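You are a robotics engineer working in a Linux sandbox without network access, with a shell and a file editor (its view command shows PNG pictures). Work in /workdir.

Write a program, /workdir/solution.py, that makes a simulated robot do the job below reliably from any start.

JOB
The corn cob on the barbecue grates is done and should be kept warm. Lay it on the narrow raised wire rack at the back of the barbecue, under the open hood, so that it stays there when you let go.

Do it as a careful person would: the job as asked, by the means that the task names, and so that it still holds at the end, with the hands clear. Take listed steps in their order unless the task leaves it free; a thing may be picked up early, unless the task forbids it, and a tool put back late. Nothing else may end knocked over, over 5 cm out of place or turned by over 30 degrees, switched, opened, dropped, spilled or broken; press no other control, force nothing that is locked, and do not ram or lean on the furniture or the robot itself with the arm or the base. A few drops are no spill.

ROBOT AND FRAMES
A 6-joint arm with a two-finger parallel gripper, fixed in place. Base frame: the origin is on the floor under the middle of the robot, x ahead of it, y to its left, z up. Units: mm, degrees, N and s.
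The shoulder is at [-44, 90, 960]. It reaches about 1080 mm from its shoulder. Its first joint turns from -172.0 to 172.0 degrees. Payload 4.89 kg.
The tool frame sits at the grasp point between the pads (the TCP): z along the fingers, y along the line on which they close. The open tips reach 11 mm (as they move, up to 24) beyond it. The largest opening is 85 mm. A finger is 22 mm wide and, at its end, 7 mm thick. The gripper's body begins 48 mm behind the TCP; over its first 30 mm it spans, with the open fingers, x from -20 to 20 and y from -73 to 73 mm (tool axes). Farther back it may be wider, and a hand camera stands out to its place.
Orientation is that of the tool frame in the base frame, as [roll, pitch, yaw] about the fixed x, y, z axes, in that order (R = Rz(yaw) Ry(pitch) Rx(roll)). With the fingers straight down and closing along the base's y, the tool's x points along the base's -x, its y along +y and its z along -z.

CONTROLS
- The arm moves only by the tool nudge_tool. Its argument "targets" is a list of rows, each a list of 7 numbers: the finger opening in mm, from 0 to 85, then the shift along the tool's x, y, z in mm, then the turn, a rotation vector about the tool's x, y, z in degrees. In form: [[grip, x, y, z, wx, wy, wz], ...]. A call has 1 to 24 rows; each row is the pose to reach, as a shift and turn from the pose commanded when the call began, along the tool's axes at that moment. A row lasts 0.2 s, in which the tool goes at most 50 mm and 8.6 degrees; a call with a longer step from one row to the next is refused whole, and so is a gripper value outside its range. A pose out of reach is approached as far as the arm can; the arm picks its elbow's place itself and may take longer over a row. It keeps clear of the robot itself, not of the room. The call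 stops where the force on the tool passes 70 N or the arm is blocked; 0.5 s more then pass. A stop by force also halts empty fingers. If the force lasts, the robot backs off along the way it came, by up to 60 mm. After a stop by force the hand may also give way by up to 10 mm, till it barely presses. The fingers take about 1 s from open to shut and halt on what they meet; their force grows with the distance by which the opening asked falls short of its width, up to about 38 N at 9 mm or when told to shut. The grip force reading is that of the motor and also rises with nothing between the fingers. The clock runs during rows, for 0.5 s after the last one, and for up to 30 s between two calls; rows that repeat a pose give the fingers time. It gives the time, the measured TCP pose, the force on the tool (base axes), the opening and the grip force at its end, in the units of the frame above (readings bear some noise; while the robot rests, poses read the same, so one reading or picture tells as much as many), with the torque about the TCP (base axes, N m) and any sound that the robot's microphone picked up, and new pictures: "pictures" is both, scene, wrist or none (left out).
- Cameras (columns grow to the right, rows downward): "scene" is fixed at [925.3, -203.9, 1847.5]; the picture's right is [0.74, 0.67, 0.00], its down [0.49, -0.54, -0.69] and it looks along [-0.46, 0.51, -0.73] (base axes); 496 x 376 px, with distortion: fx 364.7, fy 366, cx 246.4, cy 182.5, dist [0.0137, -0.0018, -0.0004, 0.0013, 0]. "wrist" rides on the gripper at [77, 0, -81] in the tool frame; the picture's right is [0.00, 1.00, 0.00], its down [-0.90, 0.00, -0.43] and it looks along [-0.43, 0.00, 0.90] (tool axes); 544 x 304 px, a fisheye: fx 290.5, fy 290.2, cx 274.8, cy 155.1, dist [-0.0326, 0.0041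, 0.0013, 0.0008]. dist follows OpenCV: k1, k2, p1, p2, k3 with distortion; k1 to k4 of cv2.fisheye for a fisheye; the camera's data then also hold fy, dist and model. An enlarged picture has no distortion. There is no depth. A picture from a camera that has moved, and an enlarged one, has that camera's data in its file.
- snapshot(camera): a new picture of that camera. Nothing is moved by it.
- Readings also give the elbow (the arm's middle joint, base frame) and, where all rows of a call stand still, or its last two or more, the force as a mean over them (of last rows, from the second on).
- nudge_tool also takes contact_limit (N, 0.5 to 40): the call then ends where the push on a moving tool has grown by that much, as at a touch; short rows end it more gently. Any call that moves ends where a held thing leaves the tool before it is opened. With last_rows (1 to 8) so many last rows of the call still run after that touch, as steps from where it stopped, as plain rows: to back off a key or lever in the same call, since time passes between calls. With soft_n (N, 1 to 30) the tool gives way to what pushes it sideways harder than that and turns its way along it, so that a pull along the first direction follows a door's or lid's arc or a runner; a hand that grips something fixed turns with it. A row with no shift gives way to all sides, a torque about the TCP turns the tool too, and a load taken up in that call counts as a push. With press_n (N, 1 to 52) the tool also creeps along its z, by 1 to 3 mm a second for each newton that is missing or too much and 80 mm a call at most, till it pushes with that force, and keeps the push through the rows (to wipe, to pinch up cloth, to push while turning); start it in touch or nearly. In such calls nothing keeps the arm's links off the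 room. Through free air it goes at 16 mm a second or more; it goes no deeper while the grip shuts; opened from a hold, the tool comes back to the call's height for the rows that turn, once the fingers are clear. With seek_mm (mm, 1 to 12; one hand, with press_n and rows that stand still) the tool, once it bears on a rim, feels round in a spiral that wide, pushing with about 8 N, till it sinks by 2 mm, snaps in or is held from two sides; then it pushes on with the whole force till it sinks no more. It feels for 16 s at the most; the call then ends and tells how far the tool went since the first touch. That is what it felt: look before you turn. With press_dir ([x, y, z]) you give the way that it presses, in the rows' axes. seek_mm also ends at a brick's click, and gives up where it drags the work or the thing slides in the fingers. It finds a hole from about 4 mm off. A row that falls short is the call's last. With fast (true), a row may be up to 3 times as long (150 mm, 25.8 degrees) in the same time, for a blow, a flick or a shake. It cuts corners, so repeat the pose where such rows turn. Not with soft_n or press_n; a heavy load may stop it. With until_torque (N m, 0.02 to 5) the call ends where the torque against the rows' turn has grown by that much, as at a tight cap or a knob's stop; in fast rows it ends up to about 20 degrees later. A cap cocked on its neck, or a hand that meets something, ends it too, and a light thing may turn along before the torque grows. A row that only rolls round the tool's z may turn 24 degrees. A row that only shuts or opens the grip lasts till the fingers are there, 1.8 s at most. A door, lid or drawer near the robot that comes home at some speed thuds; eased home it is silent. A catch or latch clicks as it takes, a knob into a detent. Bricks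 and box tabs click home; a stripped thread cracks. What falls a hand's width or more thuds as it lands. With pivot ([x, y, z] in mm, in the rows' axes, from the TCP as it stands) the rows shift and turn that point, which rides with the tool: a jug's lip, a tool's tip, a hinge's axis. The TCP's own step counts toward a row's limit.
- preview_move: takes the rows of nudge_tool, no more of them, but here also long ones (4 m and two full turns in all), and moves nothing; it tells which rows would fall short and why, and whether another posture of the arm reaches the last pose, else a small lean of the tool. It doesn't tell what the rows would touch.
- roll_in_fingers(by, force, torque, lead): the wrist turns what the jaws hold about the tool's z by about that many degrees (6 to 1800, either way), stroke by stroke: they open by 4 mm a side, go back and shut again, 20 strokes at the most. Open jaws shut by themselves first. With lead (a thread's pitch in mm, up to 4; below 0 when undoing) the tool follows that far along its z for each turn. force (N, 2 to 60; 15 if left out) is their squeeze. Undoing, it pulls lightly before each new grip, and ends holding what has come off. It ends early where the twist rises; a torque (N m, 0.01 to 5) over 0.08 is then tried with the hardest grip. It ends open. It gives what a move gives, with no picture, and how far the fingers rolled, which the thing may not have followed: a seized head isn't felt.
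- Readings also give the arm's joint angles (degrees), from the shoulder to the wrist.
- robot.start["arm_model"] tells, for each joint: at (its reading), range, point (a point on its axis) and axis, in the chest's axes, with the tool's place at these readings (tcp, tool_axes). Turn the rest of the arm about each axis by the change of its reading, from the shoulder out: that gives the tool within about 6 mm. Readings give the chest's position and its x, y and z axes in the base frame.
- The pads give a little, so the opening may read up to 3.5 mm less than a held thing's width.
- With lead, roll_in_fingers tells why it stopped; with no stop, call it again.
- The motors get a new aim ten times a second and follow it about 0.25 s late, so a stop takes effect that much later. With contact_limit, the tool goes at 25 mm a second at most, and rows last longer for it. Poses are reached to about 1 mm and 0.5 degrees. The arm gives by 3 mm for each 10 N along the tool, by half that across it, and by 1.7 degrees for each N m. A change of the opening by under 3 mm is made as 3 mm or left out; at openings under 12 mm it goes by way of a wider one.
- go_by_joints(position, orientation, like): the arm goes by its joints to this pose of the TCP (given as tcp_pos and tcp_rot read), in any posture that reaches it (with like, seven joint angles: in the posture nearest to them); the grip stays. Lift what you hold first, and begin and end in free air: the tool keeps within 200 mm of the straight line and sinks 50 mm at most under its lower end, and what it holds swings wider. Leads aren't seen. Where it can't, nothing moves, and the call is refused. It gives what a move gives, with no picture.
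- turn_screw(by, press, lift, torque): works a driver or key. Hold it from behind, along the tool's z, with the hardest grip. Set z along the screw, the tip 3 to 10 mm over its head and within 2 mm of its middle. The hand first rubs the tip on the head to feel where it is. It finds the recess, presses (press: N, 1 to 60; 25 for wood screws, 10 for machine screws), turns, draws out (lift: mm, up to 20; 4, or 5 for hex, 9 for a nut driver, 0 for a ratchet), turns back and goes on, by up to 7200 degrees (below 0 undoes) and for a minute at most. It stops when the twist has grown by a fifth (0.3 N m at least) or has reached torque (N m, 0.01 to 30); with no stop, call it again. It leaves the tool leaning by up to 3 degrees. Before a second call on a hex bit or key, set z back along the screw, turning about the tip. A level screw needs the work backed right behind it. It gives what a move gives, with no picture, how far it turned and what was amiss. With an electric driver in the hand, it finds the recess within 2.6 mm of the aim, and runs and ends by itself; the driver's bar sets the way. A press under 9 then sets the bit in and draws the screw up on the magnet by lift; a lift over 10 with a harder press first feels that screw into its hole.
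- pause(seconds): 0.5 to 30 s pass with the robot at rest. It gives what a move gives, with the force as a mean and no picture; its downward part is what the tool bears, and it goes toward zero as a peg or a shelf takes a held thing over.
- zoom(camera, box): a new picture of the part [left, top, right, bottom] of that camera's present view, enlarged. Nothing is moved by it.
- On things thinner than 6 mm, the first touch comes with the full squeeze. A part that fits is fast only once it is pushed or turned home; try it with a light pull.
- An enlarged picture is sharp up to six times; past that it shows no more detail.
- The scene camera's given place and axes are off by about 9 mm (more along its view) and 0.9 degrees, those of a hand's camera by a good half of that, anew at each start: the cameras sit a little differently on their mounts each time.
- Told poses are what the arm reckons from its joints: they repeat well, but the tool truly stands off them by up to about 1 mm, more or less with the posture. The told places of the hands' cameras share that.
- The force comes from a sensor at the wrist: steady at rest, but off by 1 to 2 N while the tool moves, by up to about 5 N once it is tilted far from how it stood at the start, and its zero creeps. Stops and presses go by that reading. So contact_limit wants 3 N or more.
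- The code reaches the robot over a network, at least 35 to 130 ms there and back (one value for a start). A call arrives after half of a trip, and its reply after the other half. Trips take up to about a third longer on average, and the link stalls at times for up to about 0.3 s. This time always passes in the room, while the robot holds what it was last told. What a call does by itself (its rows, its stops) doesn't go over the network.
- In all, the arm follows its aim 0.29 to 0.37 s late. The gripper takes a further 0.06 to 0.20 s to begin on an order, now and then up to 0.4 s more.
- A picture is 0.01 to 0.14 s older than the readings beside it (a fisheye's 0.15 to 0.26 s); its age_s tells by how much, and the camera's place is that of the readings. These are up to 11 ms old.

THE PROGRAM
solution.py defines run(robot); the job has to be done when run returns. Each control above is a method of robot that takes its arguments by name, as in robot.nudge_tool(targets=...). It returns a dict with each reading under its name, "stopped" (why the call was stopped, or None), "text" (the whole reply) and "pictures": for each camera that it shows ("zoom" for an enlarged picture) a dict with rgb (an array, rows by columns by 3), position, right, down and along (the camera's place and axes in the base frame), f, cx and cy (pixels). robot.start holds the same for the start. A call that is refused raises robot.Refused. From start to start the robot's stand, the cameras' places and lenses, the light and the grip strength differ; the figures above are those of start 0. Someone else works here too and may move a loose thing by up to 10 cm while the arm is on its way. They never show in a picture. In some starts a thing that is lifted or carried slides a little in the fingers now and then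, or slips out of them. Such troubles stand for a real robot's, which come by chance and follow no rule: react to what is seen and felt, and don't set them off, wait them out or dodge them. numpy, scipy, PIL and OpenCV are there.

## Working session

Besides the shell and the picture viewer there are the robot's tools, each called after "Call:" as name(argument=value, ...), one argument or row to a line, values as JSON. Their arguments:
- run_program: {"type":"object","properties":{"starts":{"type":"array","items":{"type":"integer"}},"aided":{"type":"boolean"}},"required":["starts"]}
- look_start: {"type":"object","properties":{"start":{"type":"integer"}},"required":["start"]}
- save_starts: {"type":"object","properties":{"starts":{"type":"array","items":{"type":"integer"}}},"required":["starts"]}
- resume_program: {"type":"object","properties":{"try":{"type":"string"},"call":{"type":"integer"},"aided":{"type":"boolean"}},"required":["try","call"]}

Start 0 reads:
time_s: 0.0
tcp_pos: [179.6, 343.9, 1338.1]
tcp_rot: [-180.0, -0.1, -179.9]
ft_force: [0.0, 0.0, 0.0]
moment: [0.0, 0.0, 0.0]
grip_width: 85.0
gripper_force: 0.0
joint angles: [49.2, -12.9, 0.0, 71.2, 58.2, 89.9, 49.1]
elbow: [-7.1, -66.9, 1374.0]
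chest position: [0.0, 0.1, 960.0]
chest axes: [[1.0, 0.0004, 0.0], [-0.0004, 1.0, 0.0], [0.0, 0.0, 1.0]]
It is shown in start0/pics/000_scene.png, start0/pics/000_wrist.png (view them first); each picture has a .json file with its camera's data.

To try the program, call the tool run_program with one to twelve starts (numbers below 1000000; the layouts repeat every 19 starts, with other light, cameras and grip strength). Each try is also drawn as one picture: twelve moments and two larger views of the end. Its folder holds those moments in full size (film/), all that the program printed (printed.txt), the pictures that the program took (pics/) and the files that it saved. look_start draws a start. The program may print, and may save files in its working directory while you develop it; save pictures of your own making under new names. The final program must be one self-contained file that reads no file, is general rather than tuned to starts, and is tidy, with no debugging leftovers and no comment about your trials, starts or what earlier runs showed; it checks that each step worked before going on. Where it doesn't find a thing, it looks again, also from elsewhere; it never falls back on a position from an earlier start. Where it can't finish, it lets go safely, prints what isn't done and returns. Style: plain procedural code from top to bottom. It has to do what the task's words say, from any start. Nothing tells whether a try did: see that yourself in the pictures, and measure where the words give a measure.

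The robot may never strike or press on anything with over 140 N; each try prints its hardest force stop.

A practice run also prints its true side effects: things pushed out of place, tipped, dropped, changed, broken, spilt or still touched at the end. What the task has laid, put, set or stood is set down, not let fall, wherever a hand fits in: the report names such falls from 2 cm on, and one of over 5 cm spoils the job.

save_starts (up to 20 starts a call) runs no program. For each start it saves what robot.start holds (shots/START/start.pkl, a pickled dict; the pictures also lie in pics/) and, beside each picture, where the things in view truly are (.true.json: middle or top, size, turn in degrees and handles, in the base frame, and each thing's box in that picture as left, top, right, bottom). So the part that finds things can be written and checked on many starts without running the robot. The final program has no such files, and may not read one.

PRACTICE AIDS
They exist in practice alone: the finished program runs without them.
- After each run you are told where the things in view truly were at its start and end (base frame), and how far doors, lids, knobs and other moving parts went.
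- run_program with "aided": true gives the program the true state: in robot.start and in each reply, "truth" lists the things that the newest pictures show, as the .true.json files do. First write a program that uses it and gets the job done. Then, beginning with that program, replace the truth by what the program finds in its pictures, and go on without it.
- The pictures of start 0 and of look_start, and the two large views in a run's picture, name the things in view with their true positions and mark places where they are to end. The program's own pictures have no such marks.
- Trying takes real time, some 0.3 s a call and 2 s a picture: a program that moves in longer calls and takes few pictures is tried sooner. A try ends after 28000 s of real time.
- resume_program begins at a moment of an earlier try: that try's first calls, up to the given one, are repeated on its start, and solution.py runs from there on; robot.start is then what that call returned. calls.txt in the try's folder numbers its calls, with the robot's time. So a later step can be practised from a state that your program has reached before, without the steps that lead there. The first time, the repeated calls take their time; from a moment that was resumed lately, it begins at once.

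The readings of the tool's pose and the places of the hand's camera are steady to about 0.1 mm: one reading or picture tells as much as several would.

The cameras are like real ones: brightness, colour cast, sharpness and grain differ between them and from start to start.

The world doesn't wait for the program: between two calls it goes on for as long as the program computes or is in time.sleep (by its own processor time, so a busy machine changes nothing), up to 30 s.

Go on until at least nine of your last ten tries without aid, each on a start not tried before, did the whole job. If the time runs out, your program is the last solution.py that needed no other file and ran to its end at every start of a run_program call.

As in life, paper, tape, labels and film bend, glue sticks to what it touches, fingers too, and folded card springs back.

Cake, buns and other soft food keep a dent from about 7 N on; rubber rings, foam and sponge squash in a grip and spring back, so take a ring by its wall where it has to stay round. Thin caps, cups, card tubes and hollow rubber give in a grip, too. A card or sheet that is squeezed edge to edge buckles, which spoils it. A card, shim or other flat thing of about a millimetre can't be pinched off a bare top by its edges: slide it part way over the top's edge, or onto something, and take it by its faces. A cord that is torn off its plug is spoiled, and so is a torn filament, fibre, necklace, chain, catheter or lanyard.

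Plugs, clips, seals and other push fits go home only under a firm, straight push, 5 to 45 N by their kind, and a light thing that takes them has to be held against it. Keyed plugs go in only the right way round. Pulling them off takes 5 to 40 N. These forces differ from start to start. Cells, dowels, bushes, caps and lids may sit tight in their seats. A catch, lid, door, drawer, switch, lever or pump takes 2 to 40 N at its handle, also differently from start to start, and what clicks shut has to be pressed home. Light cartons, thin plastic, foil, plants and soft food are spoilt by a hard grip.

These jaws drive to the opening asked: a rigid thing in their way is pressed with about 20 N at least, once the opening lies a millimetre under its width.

```bash
cd /workdir; ls -laR . | head -50; cat start0/pics/*.json
```

```text
.:
total 16
drwxr-xr-x  4 agent agent 4096 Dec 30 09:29 .
drwxr-xr-x 22 root  root  4096 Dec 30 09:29 ..
drwxr-xr-x  2 agent agent 4096 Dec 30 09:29 pics
drwxr-xr-x  3 agent agent 4096 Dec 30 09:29 start0

./pics:
total 8
drwxr-xr-x 2 agent agent 4096 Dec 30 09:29 .
drwxr-xr-x 4 agent agent 4096 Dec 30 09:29 ..

./start0:
total 12
drwxr-xr-x 3 agent agent 4096 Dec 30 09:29 .
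drwxr-xr-x 4 agent agent 4096 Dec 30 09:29 ..
drwxr-xr-x 2 agent agent 4096 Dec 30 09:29 pics

./start0/pics:
total 568
drwxr-xr-x 2 agent agent   4096 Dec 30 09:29 .
drwxr-xr-x 3 agent agent   4096 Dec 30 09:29 ..
-rw-r--r-- 1 agent agent    273 Jan  1  1970 000_scene.json
-rw-r--r-- 1 agent agent 275547 Jan  1  1970 000_scene.png
-rw-r--r-- 1 agent agent    270 Jan  1  1970 000_wrist.json
-rw-r--r-- 1 agent agent 283791 Jan  1  1970 000_wrist.png
{"position": [925.3, -203.9, 1847.5], "right": [0.741, 0.6716, 0.0], "down": [0.487, -0.5374, -0.6885], "along": [-0.4623, 0.5101, -0.7253], "f": 364.7, "cx": 246.4, "cy": 182.5, "fy": 366.0, "dist": [0.0137, -0.0018, -0.0004, 0.0013, 0], "model": "radial", "age_s": 0.131}{"position": [102.7, 344.0, 1419.5], "right": [-0.0014, 1.0, -0.0019], "down": [0.9035, 0.002, 0.4287], "along": [0.4287, -0.0011, -0.9035], "f": 290.5, "cx": 274.8, "cy": 155.1, "fy": 290.2, "dist": [-0.0326, 0.0041, 0.0013, 0.0008], "model": "fisheye", "age_s": 0.222}
```

View /workdir/start0/pics/000_scene.png

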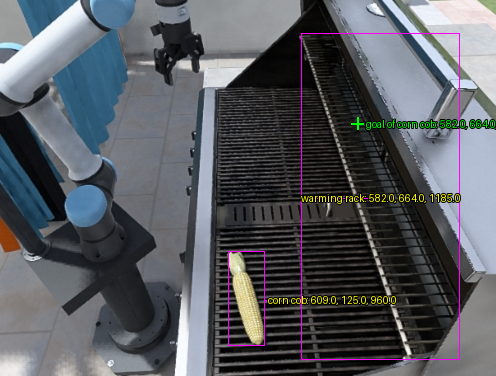

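View /workdir/start0/pics/000_wrist.png

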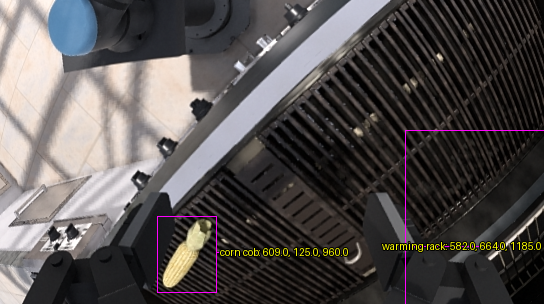

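Call:
save_starts(
  starts=[0,1,2,3,4,5,6,7,8,9,10,11,12,13,14,15,16,17,18],
)

```text
shots/0: start.pkl, pics/000_scene.true.json, pics/000_wrist.true.json
shots/1: start.pkl, pics/000_scene.true.json, pics/000_wrist.true.json
shots/2: start.pkl, pics/000_scene.true.json, pics/000_wrist.true.json
shots/3: start.pkl, pics/000_scene.true.json, pics/000_wrist.true.json
shots/4: start.pkl, pics/000_scene.true.json, pics/000_wrist.true.json
shots/5: start.pkl, pics/000_scene.true.json, pics/000_wrist.true.json
shots/6: start.pkl, pics/000_scene.true.json, pics/000_wrist.true.json
shots/7: start.pkl, pics/000_scene.true.json, pics/000_wrist.true.json
shots/8: start.pkl, pics/000_scene.true.json, pics/000_wrist.true.json
shots/9: start.pkl, pics/000_scene.true.json, pics/000_wrist.true.json
shots/10: start.pkl, pics/000_scene.true.json, pics/000_wrist.true.json
shots/11: start.pkl, pics/000_scene.true.json, pics/000_wrist.true.json
shots/12: start.pkl, pics/000_scene.true.json, pics/000_wrist.true.json
shots/13: start.pkl, pics/000_scene.true.json, pics/000_wrist.true.json
shots/14: start.pkl, pics/000_scene.true.json, pics/000_wrist.true.json
shots/15: start.pkl, pics/000_scene.true.json, pics/000_wrist.true.json
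shots/16: start.pkl, pics/000_scene.true.json, pics/000_wrist.true.json
shots/17: start.pkl, pics/000_scene.true.json, pics/000_wrist.true.json
shots/18: start.pkl, pics/000_scene.true.json, pics/000_wrist.true.json
```

Call:
look_start(
  start=1,
)

```text
time_s: 0.0
tcp_pos: [225.7, 316.1, 1338.3]
tcp_rot: [180.0, 0.0, -180.0]
ft_force: [0.0, 0.0, 0.0]
moment: [0.0, 0.0, 0.0]
grip_width: 85.0
gripper_force: 0.0
joint angles: [40.3, -13.8, 0.0, 71.8, 58.0, 90.0, 40.3]
elbow: [-22.0, -60.0, 1372.8]
chest position: [-0.1, 0.0, 960.1]
chest axes: [[1.0, 0.0, 0.0], [0.0, 1.0, 0.0], [0.0, 0.0, 1.0]]
pictures: runs/002_start1/pics/000_scene.png, runs/002_start1/pics/000_wrist.png
```

```bash
cd /workdir; ls -R shots/0 runs; cat shots/0/pics/*.true.json; python3 -c "
import pickle
d=pickle.load(open('shots/0/start.pkl','rb'))
for k,v in d.items():
    if k=='pictures':
        for c,p in v.items():
            print(c,{a:(b if a!='rgb' else b.shape) for a,b in p.items()})
    else: print(k,repr(v))
"; nproc; python3 -V; pip list 2>/dev/null
```

```text
runs:
002_start1

runs/002_start1:
pics

runs/002_start1/pics:
000_scene.json
000_scene.png
000_wrist.json
000_wrist.png

shots/0:
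pics
start.pkl

shots/0/pics:
000_scene.json
000_scene.png
000_scene.true.json
000_wrist.json
000_wrist.png
000_wrist.true.json
{"time_s": 0.0, "things": [{"name": "corn cob", "centre": [609.0, 125.0, 960.0], "size": [250.0, 51.0, 51.0], "yaw": -33.0, "tilt": 0, "foot_top_z": [934.0, 985.0], "box": [228, 251, 264, 345]}, {"name": "warming rack", "centre": [582.0, 664.0, 1185.0], "size": [1293.0, 173.0, 36.0], "yaw": -45.0, "tilt": 0, "foot_top_z": [1167.0, 1203.0], "box": [301, 33, 459, 359]}]}{"time_s": 0.0, "things": [{"name": "corn cob", "centre": [609.0, 125.0, 960.0], "size": [250.0, 51.0, 51.0], "yaw": -33.0, "tilt": 0, "foot_top_z": [934.0, 985.0], "box": [157, 216, 216, 292]}, {"name": "warming rack", "centre": [582.0, 664.0, 1185.0], "size": [1293.0, 173.0, 36.0], "yaw": -45.0, "tilt": 0, "foot_top_z": [1167.0, 1203.0], "box": [405, 130, 594, 363]}]}stopped None
text 'time_s: 0.0\ntcp_pos: [179.6, 343.9, 1338.1]\ntcp_rot: [-180.0, -0.1, -179.9]\nft_force: [0.0, 0.0, 0.0]\nmoment: [0.0, 0.0, 0.0]\ngrip_width: 85.0\ngripper_force: 0.0\njoint angles: [49.2, -12.9, 0.0, 71.2, 58.2, 89.9, 49.1]\nelbow: [-7.1, -66.9, 1374.0]\nchest position: [0.0, 0.1, 960.0]\nchest axes: [[1.0, 0.0004, 0.0], [-0.0004, 1.0, 0.0], [0.0, 0.0, 1.0]]'
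time_s 0.0
tcp_pos [179.6, 343.9, 1338.1]
tcp_rot [-180.0, -0.1, -179.9]
ft_force [0.0, 0.0, 0.0]
moment [0.0, 0.0, 0.0]
grip_width 85.0
gripper_force 0.0
joint angles [49.2, -12.9, 0.0, 71.2, 58.2, 89.9, 49.1]
elbow [-7.1, -66.9, 1374.0]
chest position [0.0, 0.1, 960.0]
chest axes [[1.0, 0.0004, 0.0], [-0.0004, 1.0, 0.0], [0.0, 0.0, 1.0]]
scene {'position': array([ 925.3, -203.9, 1847.5]), 'right': array([0.741 , 0.6716, 0.    ]), 'down': array([ 0.487 , -0.5374, -0.6885]), 'along': array([-0.4623,  0.5101, -0.7253]), 'f': 364.7, 'cx': 246.4, 'cy': 182.5, 'fy': 366.0, 'dist': array([ 0.0137, -0.0018, -0.0004,  0.0013,  0.    ]), 'model': 'radial', 'age_s': 0.131, 'rgb': (376, 496, 3)}
wrist {'position': array([ 102.7,  344. , 1419.5]), 'right': array([-0.0014,  1.    , -0.0019]), 'down': array([0.9035, 0.002 , 0.4287]), 'along': array([ 0.4287, -0.0011, -0.9035]), 'f': 290.5, 'cx': 274.8, 'cy': 155.1, 'fy': 290.2, 'dist': array([-0.0326,  0.0041,  0.0013,  0.0008]), 'model': 'fisheye', 'age_s': 0.222, 'rgb': (304, 544, 3)}
arm_model {'at': [49.2, -12.89, 0.0, 71.18, 58.21, 89.95, 49.11], 'range': [[-170.0, 170.0], [-95.0, 112.0], [0.0, 0.0], [2.0, 164.0], [-66.0, 273.0], [-170.0, 170.0], [-175.0, 175.0]], 'point': [[60.0, 0.0, 0.0], [-44.5, 90.2, 0.0], [-44.5, 90.2, 0.0], [-7.2, -67.2, 414.3], [210.7, 185.3, 620.3], [114.5, 268.2, 620.3], [179.7, 343.9, 520.2]], 'axis': [[0.0, 0.0, 1.0], [-0.757, 0.6534, 0.0], [0.0, 0.0, 0.0], [-0.757, 0.6534, 0.0], [0.757, -0.6534, 0.0], [-0.6534, -0.757, 0.0014], [-0.0016, -0.0005, -1.0]], 'slides': [False, False, False, False, False, False, False], 'tcp': [179.5, 343.8, 378.1], 'tool_axes': [[-1.0, -0.0015, 0.0016], [-0.0015, 1.0, -0.0005], [-0.0016, -0.0005, -1.0]]}
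2
Python 3.13.15
```

```bash
cd /workdir; python3 -c "
import pickle,json,numpy as np
from PIL import Image
ims=[];ws=[]
for s in range(19):
    d=pickle.load(open(f'shots/{s}/start.pkl','rb'))
    t=json.load(open(f'shots/{s}/pics/000_scene.true.json'))
    print(s,d['tcp_pos'],d['tcp_rot'],d['pictures']['scene']['position'],d['pictures']['scene']['along'],d['pictures']['scene']['rgb'].shape,d['pictures']['wrist']['rgb'].shape)
    print('   ',json.dumps(t))
    ims.append(d['pictures']['scene']['rgb']);ws.append(d['pictures']['wrist']['rgb'])
def m(ims,c,name):
    h=max(i.shape[0] for i in ims);w=max(i.shape[1] for i in ims)
    r=(len(ims)+c-1)//c
    o=np.zeros((r*h,c*w,3),np.uint8)
    for k,i in enumerate(ims): o[k//c*h:k//c*h+i.shape[0],k%c*w:k%c*w+i.shape[1]]=i
    Image.fromarray(o).save(name)
m(ims[:9],3,'pics/sc_a.png');m(ims[9:],4,'pics/sc_b.png');m(ws,4,'pics/wr.png')
"
```

```text
0 [179.6, 343.9, 1338.1] [-180.0, -0.1, -179.9] [ 925.3 -203.9 1847.5] [-0.4623  0.5101 -0.7253] (376, 496, 3) (304, 544, 3)
    {"time_s": 0.0, "things": [{"name": "corn cob", "centre": [609.0, 125.0, 960.0], "size": [250.0, 51.0, 51.0], "yaw": -33.0, "tilt": 0, "foot_top_z": [934.0, 985.0], "box": [228, 251, 264, 345]}, {"name": "warming rack", "centre": [582.0, 664.0, 1185.0], "size": [1293.0, 173.0, 36.0], "yaw": -45.0, "tilt": 0, "foot_top_z": [1167.0, 1203.0], "box": [301, 33, 459, 359]}]}
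1 [225.7, 316.1, 1338.3] [180.0, 0.0, -180.0] [ 857.4 -409.3 1774.5] [-0.3006  0.6878 -0.6608] (376, 496, 3) (304, 544, 3)
    {"time_s": 0.0, "things": [{"name": "corn cob", "centre": [786.0, 89.0, 960.0], "size": [250.0, 51.0, 51.0], "yaw": -33.0, "tilt": 0, "foot_top_z": [934.0, 985.0], "box": [269, 253, 346, 337]}, {"name": "warming rack", "centre": [759.0, 629.0, 1185.0], "size": [1293.0, 173.0, 36.0], "yaw": -45.0, "tilt": 0, "foot_top_z": [1167.0, 1203.0], "box": [251, 26, 505, 275]}]}
2 [69.5, 381.3, 1375.7] [-179.9, 0.1, 180.0] [ 771.9 -275.4 1864.5] [-0.3253  0.6116 -0.7212] (376, 496, 3) (304, 544, 3)
    {"time_s": 0.0, "things": [{"name": "corn cob", "centre": [680.0, 196.0, 960.0], "size": [250.0, 51.0, 51.0], "yaw": -33.0, "tilt": 0, "foot_top_z": [934.0, 985.0], "box": [268, 261, 335, 349]}, {"name": "warming rack", "centre": [653.0, 735.0, 1185.0], "size": [1293.0, 173.0, 36.0], "yaw": -45.0, "tilt": 0, "foot_top_z": [1167.0, 1203.0], "box": [270, 29, 505, 328]}]}
3 [382.9, 223.1, 1411.5] [-180.0, 0.0, -179.9] [  13.6  762.4 1706.8] [ 0.6129 -0.5624 -0.555 ] (376, 496, 3) (304, 544, 3)
    {"time_s": 0.0, "things": [{"name": "corn cob", "centre": [609.0, 54.0, 960.0], "size": [250.0, 51.0, 51.0], "yaw": -33.0, "tilt": 0, "foot_top_z": [934.0, 985.0], "box": [279, 192, 322, 272]}, {"name": "warming rack", "centre": [583.0, 593.0, 1185.0], "size": [1293.0, 173.0, 36.0], "yaw": -45.0, "tilt": 0, "foot_top_z": [1167.0, 1203.0], "box": [8, 96, 186, 377]}, {"name": "thermometer needle", "centre": [554.0, 579.0, 1520.0], "moves": "turns", "axis": [-0.06, -0.06, -1.0], "pivot": [564.0, 574.0, 1520.0], "now": -108.0, "shut_open": [-125.0, 125.0], "box": [30, 56, 34, 67]}]}
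4 [246.1, 300.3, 1338.6] [-180.0, 0.0, -179.9] [ 552.7 -260.5 1877.7] [-0.1053  0.6703 -0.7345] (376, 496, 3) (304, 544, 3)
    {"time_s": 0.0, "things": [{"name": "corn cob", "centre": [609.0, 195.0, 960.0], "size": [250.0, 51.0, 51.0], "yaw": -33.0, "tilt": 0, "foot_top_z": [934.0, 985.0], "box": [254, 281, 349, 361]}, {"name": "warming rack", "centre": [582.0, 735.0, 1185.0], "size": [1293.0, 173.0, 36.0], "yaw": -45.0, "tilt": 0, "foot_top_z": [1167.0, 1203.0], "box": [177, 8, 505, 285]}]}
5 [186.5, 340.0, 1338.4] [179.9, 0.0, -180.0] [ 770.5 -288.5 1856.2] [-0.2903  0.6095 -0.7378] (376, 496, 3) (304, 544, 3)
    {"time_s": 0.0, "things": [{"name": "corn cob", "centre": [680.0, 125.0, 960.0], "size": [250.0, 51.0, 51.0], "yaw": -33.0, "tilt": 0, "foot_top_z": [934.0, 985.0], "box": [255, 252, 321, 338]}, {"name": "warming rack", "centre": [653.0, 664.0, 1185.0], "size": [1293.0, 173.0, 36.0], "yaw": -45.0, "tilt": 0, "foot_top_z": [1167.0, 1203.0], "box": [252, 18, 505, 315]}]}
6 [325.2, 211.1, 1338.1] [-180.0, -0.1, -179.9] [ 746.6 -404.6 1771.3] [-0.2735  0.7045 -0.6549] (376, 496, 3) (304, 544, 3)
    {"time_s": 0.0, "things": [{"name": "corn cob", "centre": [644.0, 89.0, 960.0], "size": [250.0, 51.0, 51.0], "yaw": -33.0, "tilt": 0, "foot_top_z": [934.0, 985.0], "box": [243, 264, 319, 348]}, {"name": "warming rack", "centre": [618.0, 629.0, 1185.0], "size": [1293.0, 173.0, 36.0], "yaw": -45.0, "tilt": 0, "foot_top_z": [1167.0, 1203.0], "box": [228, 41, 505, 295]}]}
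7 [202.5, 331.2, 1338.3] [-180.0, 0.0, -180.0] [ 613.7 -377.8 1803.4] [-0.1731  0.7182 -0.674 ] (376, 496, 3) (304, 544, 3)
    {"time_s": 0.0, "things": [{"name": "corn cob", "centre": [609.0, 125.0, 960.0], "size": [250.0, 51.0, 51.0], "yaw": -33.0, "tilt": 0, "foot_top_z": [934.0, 985.0], "box": [244, 266, 331, 347]}, {"name": "warming rack", "centre": [582.0, 664.0, 1185.0], "size": [1293.0, 173.0, 36.0], "yaw": -45.0, "tilt": 0, "foot_top_z": [1167.0, 1203.0], "box": [197, 24, 505, 282]}]}
8 [383.1, 63.3, 1395.1] [180.0, -0.1, 180.0] [1044.6 -263.2 1873. ] [-0.4426  0.5069 -0.7397] (376, 496, 3) (304, 544, 3)
    {"time_s": 0.0, "things": [{"name": "corn cob", "centre": [786.0, 89.0, 960.0], "size": [250.0, 51.0, 51.0], "yaw": -33.0, "tilt": 0, "foot_top_z": [934.0, 985.0], "box": [241, 246, 280, 336]}, {"name": "warming rack", "centre": [759.0, 629.0, 1185.0], "size": [1293.0, 173.0, 36.0], "yaw": -45.0, "tilt": 0, "foot_top_z": [1167.0, 1203.0], "box": [301, 29, 474, 349]}]}
9 [427.8, 68.6, 1339.5] [180.0, 0.3, 180.0] [ 847.1 -448.3 2155. ] [-0.2516  0.6136 -0.7485] (376, 496, 3) (304, 544, 3)
    {"time_s": 0.0, "things": [{"name": "corn cob", "centre": [680.0, 195.0, 960.0], "size": [250.0, 51.0, 51.0], "yaw": -33.0, "tilt": 0, "foot_top_z": [934.0, 985.0], "box": [245, 256, 311, 335]}, {"name": "warming rack", "centre": [653.0, 735.0, 1185.0], "size": [1293.0, 173.0, 36.0], "yaw": -45.0, "tilt": 0, "foot_top_z": [1167.0, 1203.0], "box": [236, -3, 483, 298]}]}
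10 [460.9, -111.0, 1362.8] [179.9, -0.1, -179.9] [1046.1 -568.5 2000.4] [-0.4426  0.6129 -0.6546] (376, 496, 3) (304, 544, 3)
    {"time_s": 0.0, "things": [{"name": "corn cob", "centre": [609.0, 54.0, 960.0], "size": [250.0, 51.0, 51.0], "yaw": -33.0, "tilt": 0, "foot_top_z": [934.0, 985.0], "box": [217, 262, 265, 346]}, {"name": "warming rack", "centre": [582.0, 593.0, 1185.0], "size": [1293.0, 173.0, 36.0], "yaw": -45.0, "tilt": 0, "foot_top_z": [1167.0, 1203.0], "box": [269, 39, 419, 310]}]}
11 [336.9, 192.6, 1338.3] [-180.0, 0.0, 180.0] [ 801.5 -166.8 1904.1] [-0.343   0.5397 -0.7689] (376, 496, 3) (304, 544, 3)
    {"time_s": 0.0, "things": [{"name": "corn cob", "centre": [609.0, 195.0, 960.0], "size": [250.0, 51.0, 51.0], "yaw": -33.0, "tilt": 0, "foot_top_z": [934.0, 985.0], "box": [225, 247, 276, 336]}, {"name": "warming rack", "centre": [582.0, 735.0, 1185.0], "size": [1293.0, 173.0, 36.0], "yaw": -45.0, "tilt": 0, "foot_top_z": [1167.0, 1203.0], "box": [260, 9, 473, 334]}]}
12 [297.6, 249.1, 1338.2] [-180.0, 0.0, -179.9] [1004.  -374.2 1637.6] [-0.4909  0.6886 -0.5336] (376, 496, 3) (304, 544, 3)
    {"time_s": 0.0, "things": [{"name": "corn cob", "centre": [680.0, 125.0, 960.0], "size": [250.0, 51.0, 51.0], "yaw": -33.0, "tilt": 0, "foot_top_z": [934.0, 985.0], "box": [230, 254, 285, 342]}, {"name": "warming rack", "centre": [653.0, 664.0, 1185.0], "size": [1293.0, 173.0, 36.0], "yaw": -45.0, "tilt": 0, "foot_top_z": [1167.0, 1203.0], "box": [275, 62, 500, 289]}]}
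13 [342.1, 183.4, 1370.4] [-180.0, 0.0, 180.0] [-268.9  812.8 1955.8] [ 0.6814 -0.4178 -0.6009] (376, 496, 3) (304, 544, 3)
    {"time_s": 0.0, "things": [{"name": "corn cob", "centre": [644.0, 89.0, 960.0], "size": [250.0, 51.0, 51.0], "yaw": -33.0, "tilt": 0, "foot_top_z": [934.0, 985.0], "box": [284, 188, 304, 254]}, {"name": "warming rack", "centre": [618.0, 629.0, 1185.0], "size": [1293.0, 173.0, 36.0], "yaw": -45.0, "tilt": 0, "foot_top_z": [1167.0, 1203.0], "box": [-10, 97, 223, 377]}]}
14 [93.9, 376.7, 1338.8] [179.9, 0.1, -179.9] [-106.8  778.3 1699.2] [ 0.7009 -0.4466 -0.5562] (376, 496, 3) (304, 544, 3)
    {"time_s": 0.0, "things": [{"name": "corn cob", "centre": [609.0, 195.0, 960.0], "size": [250.0, 51.0, 51.0], "yaw": -33.0, "tilt": 0, "foot_top_z": [934.0, 985.0], "box": [278, 198, 302, 271]}, {"name": "warming rack", "centre": [582.0, 735.0, 1185.0], "size": [1293.0, 173.0, 36.0], "yaw": -45.0, "tilt": 0, "foot_top_z": [1167.0, 1203.0], "box": [-10, 94, 210, 378]}]}
15 [290.2, 257.3, 1338.4] [-180.0, 0.0, 180.0] [ 814.6 -655.4 1982.1] [-0.2365  0.7368 -0.6334] (376, 496, 3) (304, 544, 3)
    {"time_s": 0.0, "things": [{"name": "corn cob", "centre": [680.0, 125.0, 960.0], "size": [250.0, 51.0, 51.0], "yaw": -33.0, "tilt": 0, "foot_top_z": [934.0, 985.0], "box": [252, 266, 332, 339]}, {"name": "warming rack", "centre": [653.0, 664.0, 1185.0], "size": [1293.0, 173.0, 36.0], "yaw": -45.0, "tilt": 0, "foot_top_z": [1167.0, 1203.0], "box": [214, 26, 504, 269]}]}
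16 [385.4, 45.9, 1339.0] [-179.9, 0.1, -179.9] [ 933.7 -260.2 1829.7] [-0.4429  0.5417 -0.7144] (376, 496, 3) (304, 544, 3)
    {"time_s": 0.0, "things": [{"name": "corn cob", "centre": [644.0, 89.0, 960.0], "size": [250.0, 51.0, 51.0], "yaw": -33.0, "tilt": 0, "foot_top_z": [934.0, 985.0], "box": [223, 245, 264, 337]}, {"name": "warming rack", "centre": [618.0, 629.0, 1185.0], "size": [1293.0, 173.0, 36.0], "yaw": -45.0, "tilt": 0, "foot_top_z": [1167.0, 1203.0], "box": [283, 27, 460, 341]}]}
17 [366.8, 128.8, 1338.8] [-180.0, 0.1, 179.9] [ 755.1 -388.2 1787.9] [-0.2809  0.6864 -0.6707] (376, 496, 3) (304, 544, 3)
    {"time_s": 0.0, "things": [{"name": "corn cob", "centre": [644.0, 89.0, 960.0], "size": [250.0, 51.0, 51.0], "yaw": -33.0, "tilt": 0, "foot_top_z": [934.0, 985.0], "box": [246, 259, 320, 343]}, {"name": "warming rack", "centre": [618.0, 629.0, 1185.0], "size": [1293.0, 173.0, 36.0], "yaw": -45.0, "tilt": 0, "foot_top_z": [1167.0, 1203.0], "box": [234, 32, 505, 297]}]}
18 [180.5, 343.5, 1383.0] [179.9, 0.0, -179.9] [1037.2 -335.6 1648.2] [-0.5568  0.6206 -0.5521] (376, 496, 3) (304, 544, 3)
    {"time_s": 0.0, "things": [{"name": "corn cob", "centre": [644.0, 89.0, 960.0], "size": [250.0, 51.0, 51.0], "yaw": -33.0, "tilt": 0, "foot_top_z": [934.0, 985.0], "box": [227, 250, 267, 342]}, {"name": "warming rack", "centre": [618.0, 629.0, 1185.0], "size": [1293.0, 173.0, 36.0], "yaw": -45.0, "tilt": 0, "foot_top_z": [1167.0, 1203.0], "box": [300, 60, 480, 308]}]}
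```

View /workdir/pics/sc_a.png

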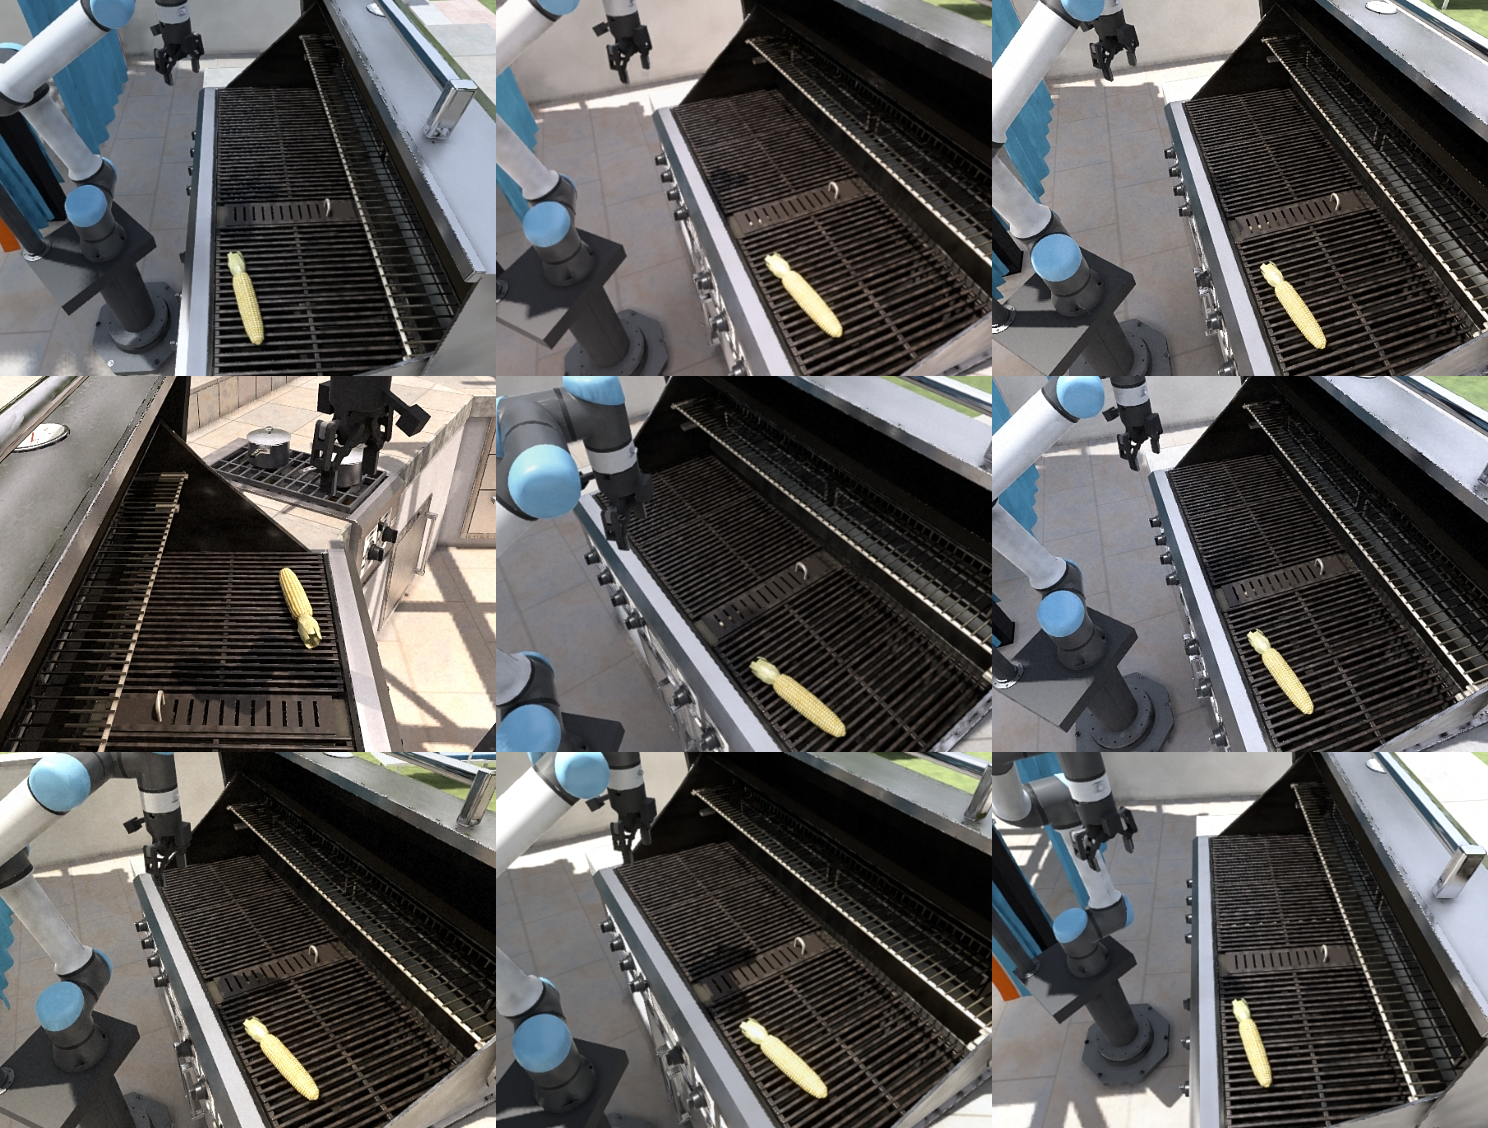

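View /workdir/pics/sc_b.png

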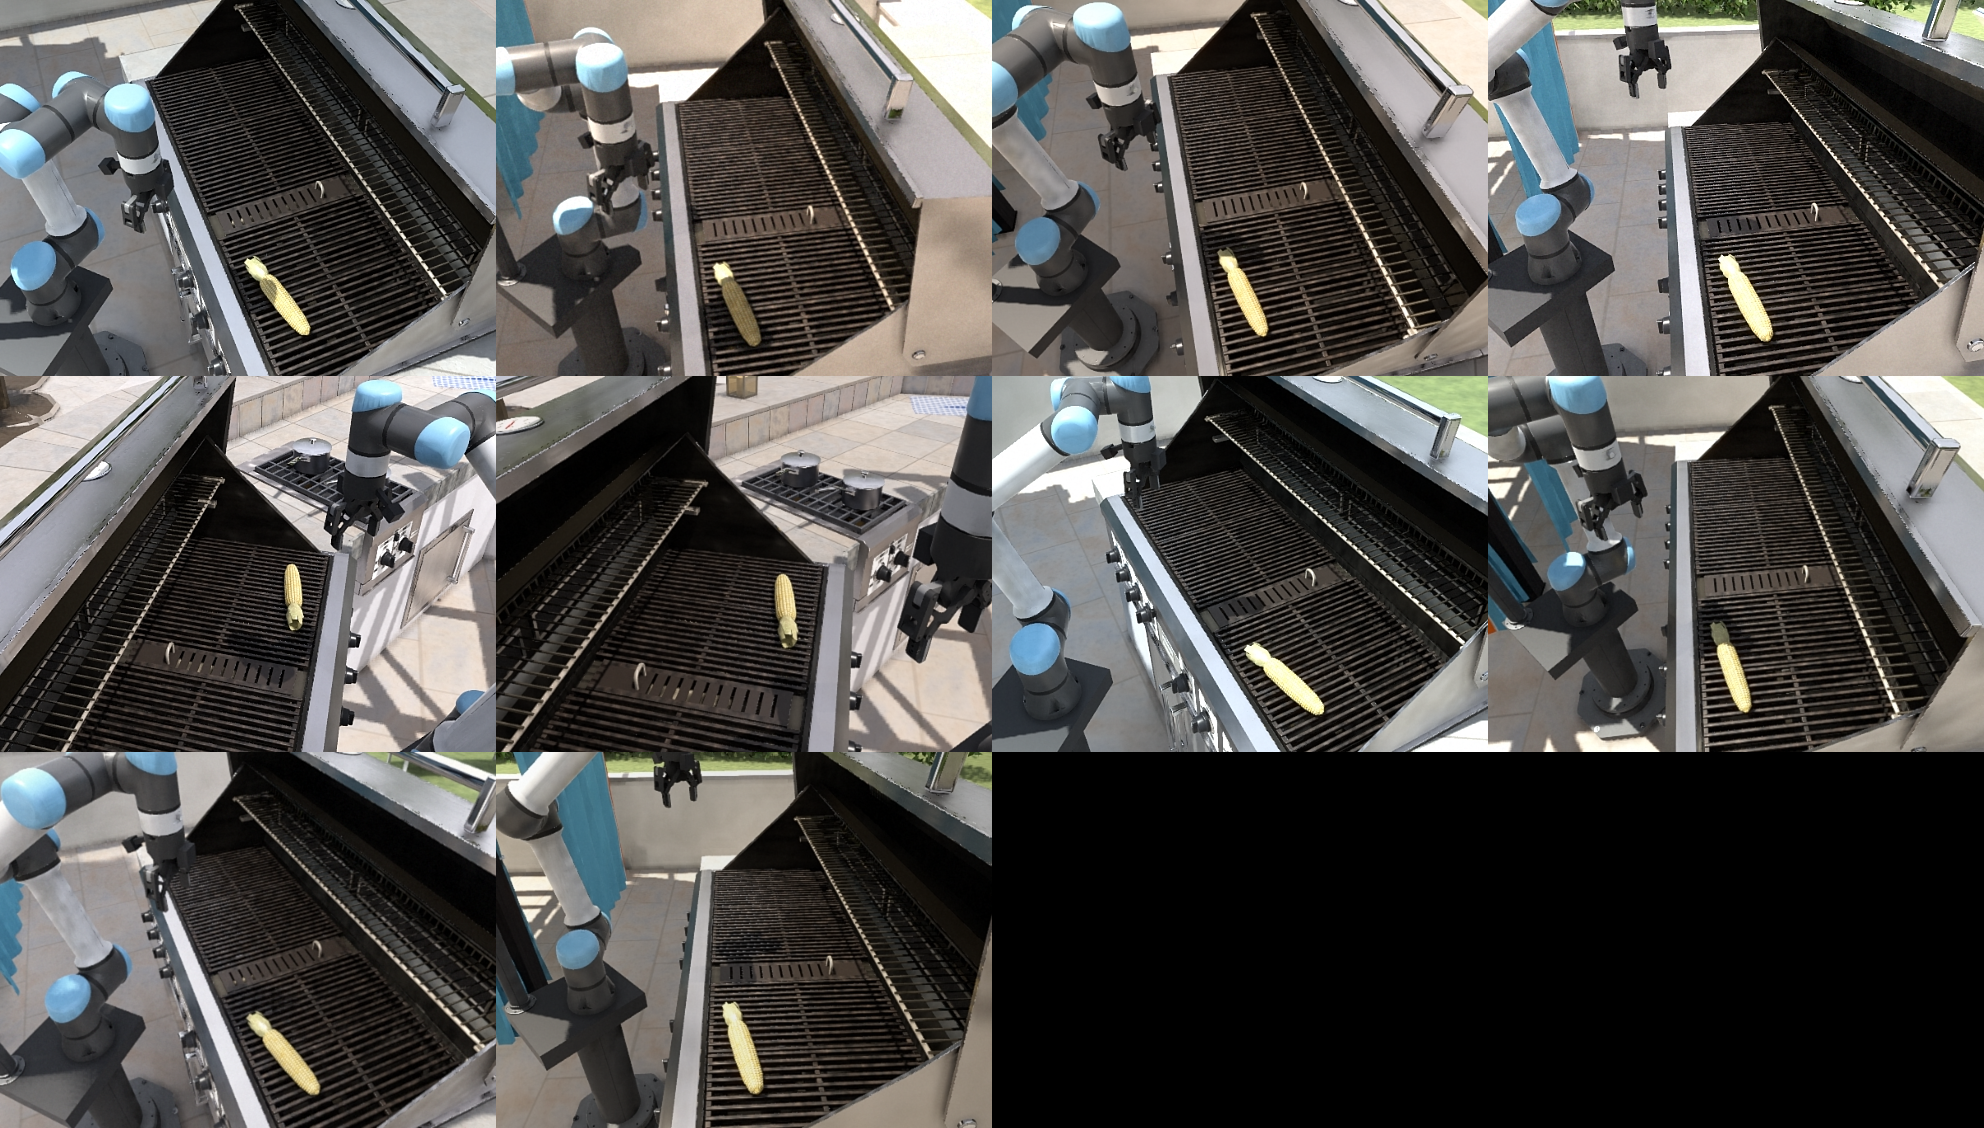

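View /workdir/pics/wr.png

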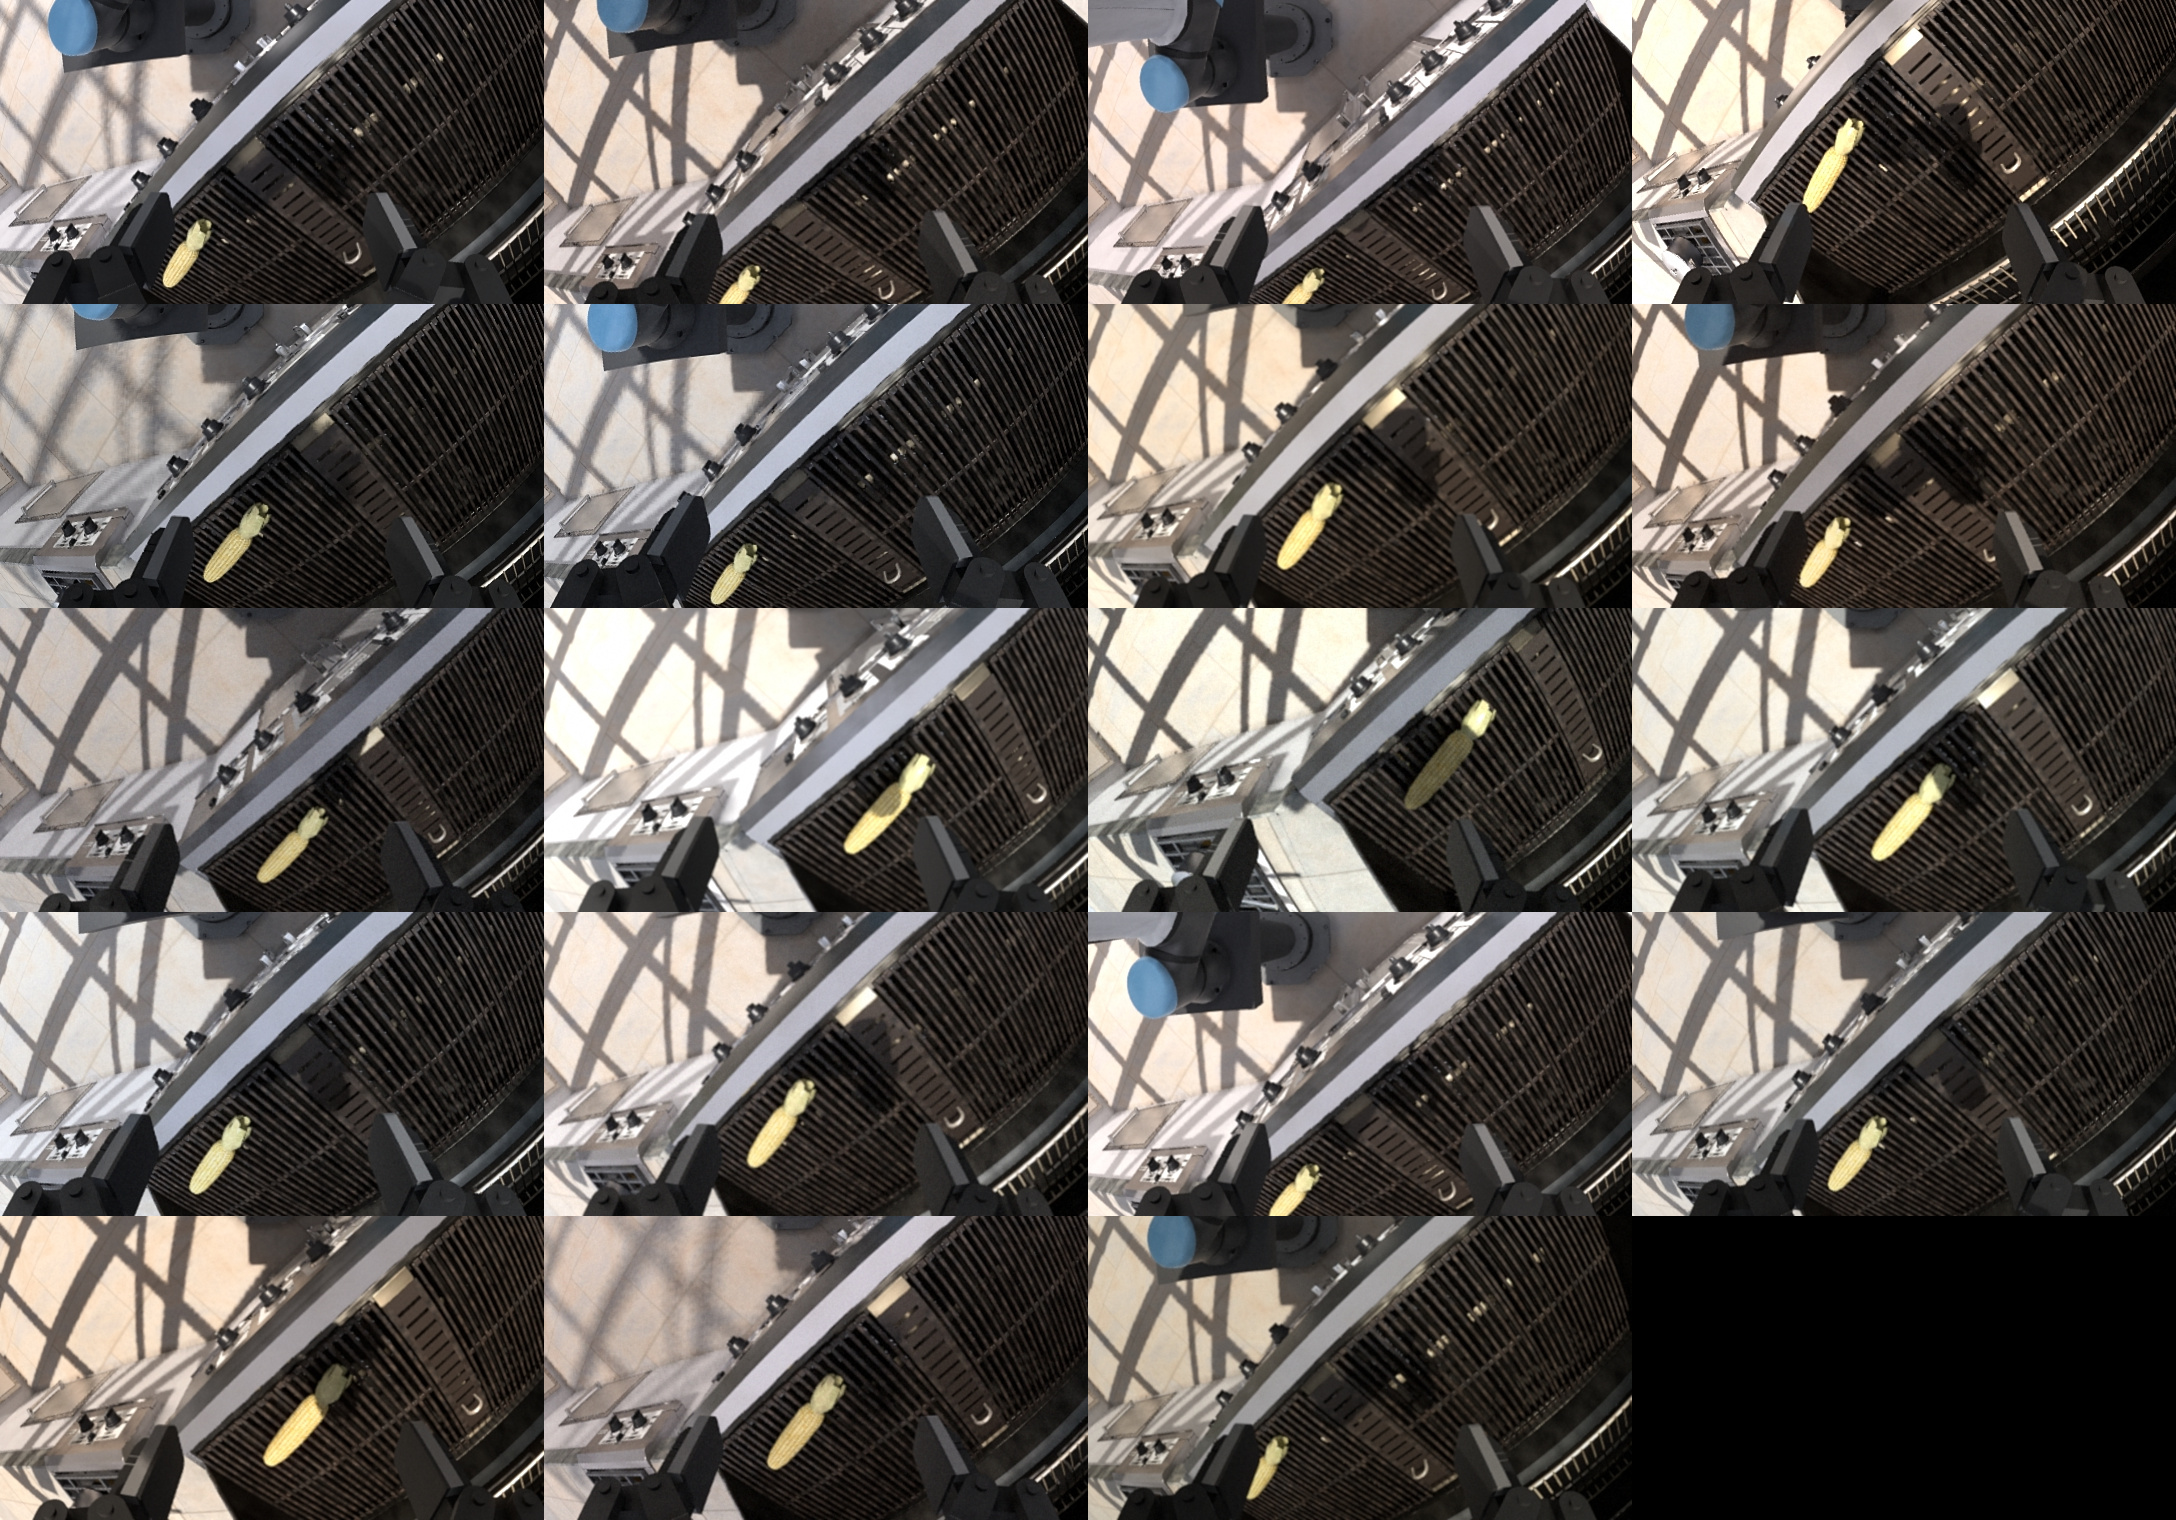

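```bash
cd /workdir; mkdir -p dev; cat > dev/geo.py <<'E'
import pickle,json,numpy as np,cv2
from PIL import Image
def load(s):
    d=pickle.load(open(f'/workdir/shots/{s}/start.pkl','rb'))
    t=json.load(open(f'/workdir/shots/{s}/pics/000_scene.true.json'))
    return d,{x['name']:x for x in t['things']}
c=np.sqrt(.5)
B=np.array([[c,c,0],[-c,c,0],[0,0,1.]])  # columns u,v,z
def org(t): return np.array(t['warming rack']['centre'][:2]+[0.])
def K(p): return np.array([[p['f'],0,p['cx']],[0,p.get('fy',p['f']),p['cy']],[0,0,1.]])
def Rc(p): return np.array([p['right'],p['down'],p['along']],float)
def rays(p,uv):
    uv=np.asarray(uv,float).reshape(-1,1,2)
    if p.get('model')=='fisheye': n=cv2.fisheye.undistortPoints(uv,K(p),np.array(p['dist'],float))
    elif p.get('dist') is not None: n=cv2.undistortPoints(uv,K(p),np.array(p['dist'],float))
    else: n=cv2.undistortPoints(uv,K(p),None)
    n=np.c_[n.reshape(-1,2),np.ones(len(uv))]@Rc(p)
    return n/np.linalg.norm(n,axis=1)[:,None]
def proj(p,X):
    q=(np.asarray(X,float).reshape(-1,3)-p['position'])@Rc(p).T
    z=np.zeros(3)
    if p.get('model')=='fisheye': o=cv2.fisheye.projectPoints(q[:,None],z,z,K(p),np.array(p['dist'],float))[0]
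    else: o=cv2.projectPoints(q,z,z,K(p),np.array(p['dist'],float) if p.get('dist') is not None else None)[0]
    return o.reshape(-1,2)
def tri(obs):
    A=np.zeros((3,3));b=np.zeros(3)
    for o,d in obs:
        M=np.eye(3)-np.outer(d,d);A+=M;b+=M@o
    x=np.linalg.solve(A,b)
    return x,[round(float(np.linalg.norm(np.cross(x-o,d))),1) for o,d in obs]
E
python3 -c "
import sys;sys.path.insert(0,'dev')
from geo import *
o=[]
for s in (12,14,10,13):
    d,t=load(s);im=d['pictures']['scene']['rgb']
    im=(255*(im/255.)**.55).astype(np.uint8)
    o.append(cv2.resize(im,None,fx=2,fy=2,interpolation=cv2.INTER_CUBIC))
Image.fromarray(np.vstack([np.hstack(o[:2]),np.hstack(o[2:])])).save('pics/big.png')
for s in range(19):
    d,t=load(s);print(s,(-org(t)@B).round(), ((d['pictures']['scene']['position']-org(t))@B).round(), ((d['tcp_pos']-org(t))@B).round())
"
```

```text
0 [  58. -881.    0.] [ 856. -371. 1848.] [ -58. -511. 1338.]
1 [ -92. -981.    0.] [ 804. -665. 1774.] [-156. -598. 1338.]
2 [  58. -981.    0.] [ 799. -630. 1864.] [-162. -663. 1376.]
3 [   7. -832.    0.] [-522. -283. 1707.] [ 120. -403. 1412.]
4 [ 108. -931.    0.] [ 683. -725. 1878.] [  70. -545. 1339.]
5 [   8. -931.    0.] [ 757. -590. 1856.] [-101. -559. 1338.]
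6 [   8. -882.    0.] [ 822. -640. 1771.] [  88. -503. 1338.]
7 [  58. -881.    0.] [ 759. -714. 1803.] [ -33. -504. 1338.]
8 [ -92. -981.    0.] [ 833. -429. 1873.] [ 134. -666. 1395.]
9 [  58. -981.    0.] [ 974. -699. 2155.] [ 312. -630. 1340.]
10 [   8. -831.    0.] [1149. -493. 2000.] [ 412. -583. 1363.]
11 [ 108. -931.    0.] [ 793. -482. 1904.] [ 210. -557. 1338.]
12 [   8. -931.    0.] [ 982. -486. 1638.] [  42. -545. 1338.]
13 [   8. -882.    0.] [-757. -497. 1956.] [ 120. -510. 1370.]
14 [ 108. -931.    0.] [-518. -456. 1699.] [ -92. -598. 1339.]
15 [   8. -931.    0.] [1047. -819. 1982.] [  31. -544. 1338.]
16 [   8. -882.    0.] [ 852. -406. 1830.] [ 248. -577. 1339.]
17 [   8. -882.    0.] [ 816. -622. 1788.] [ 176. -531. 1339.]
18 [   8. -882.    0.] [ 978. -386. 1648.] [-107. -511. 1383.]
```

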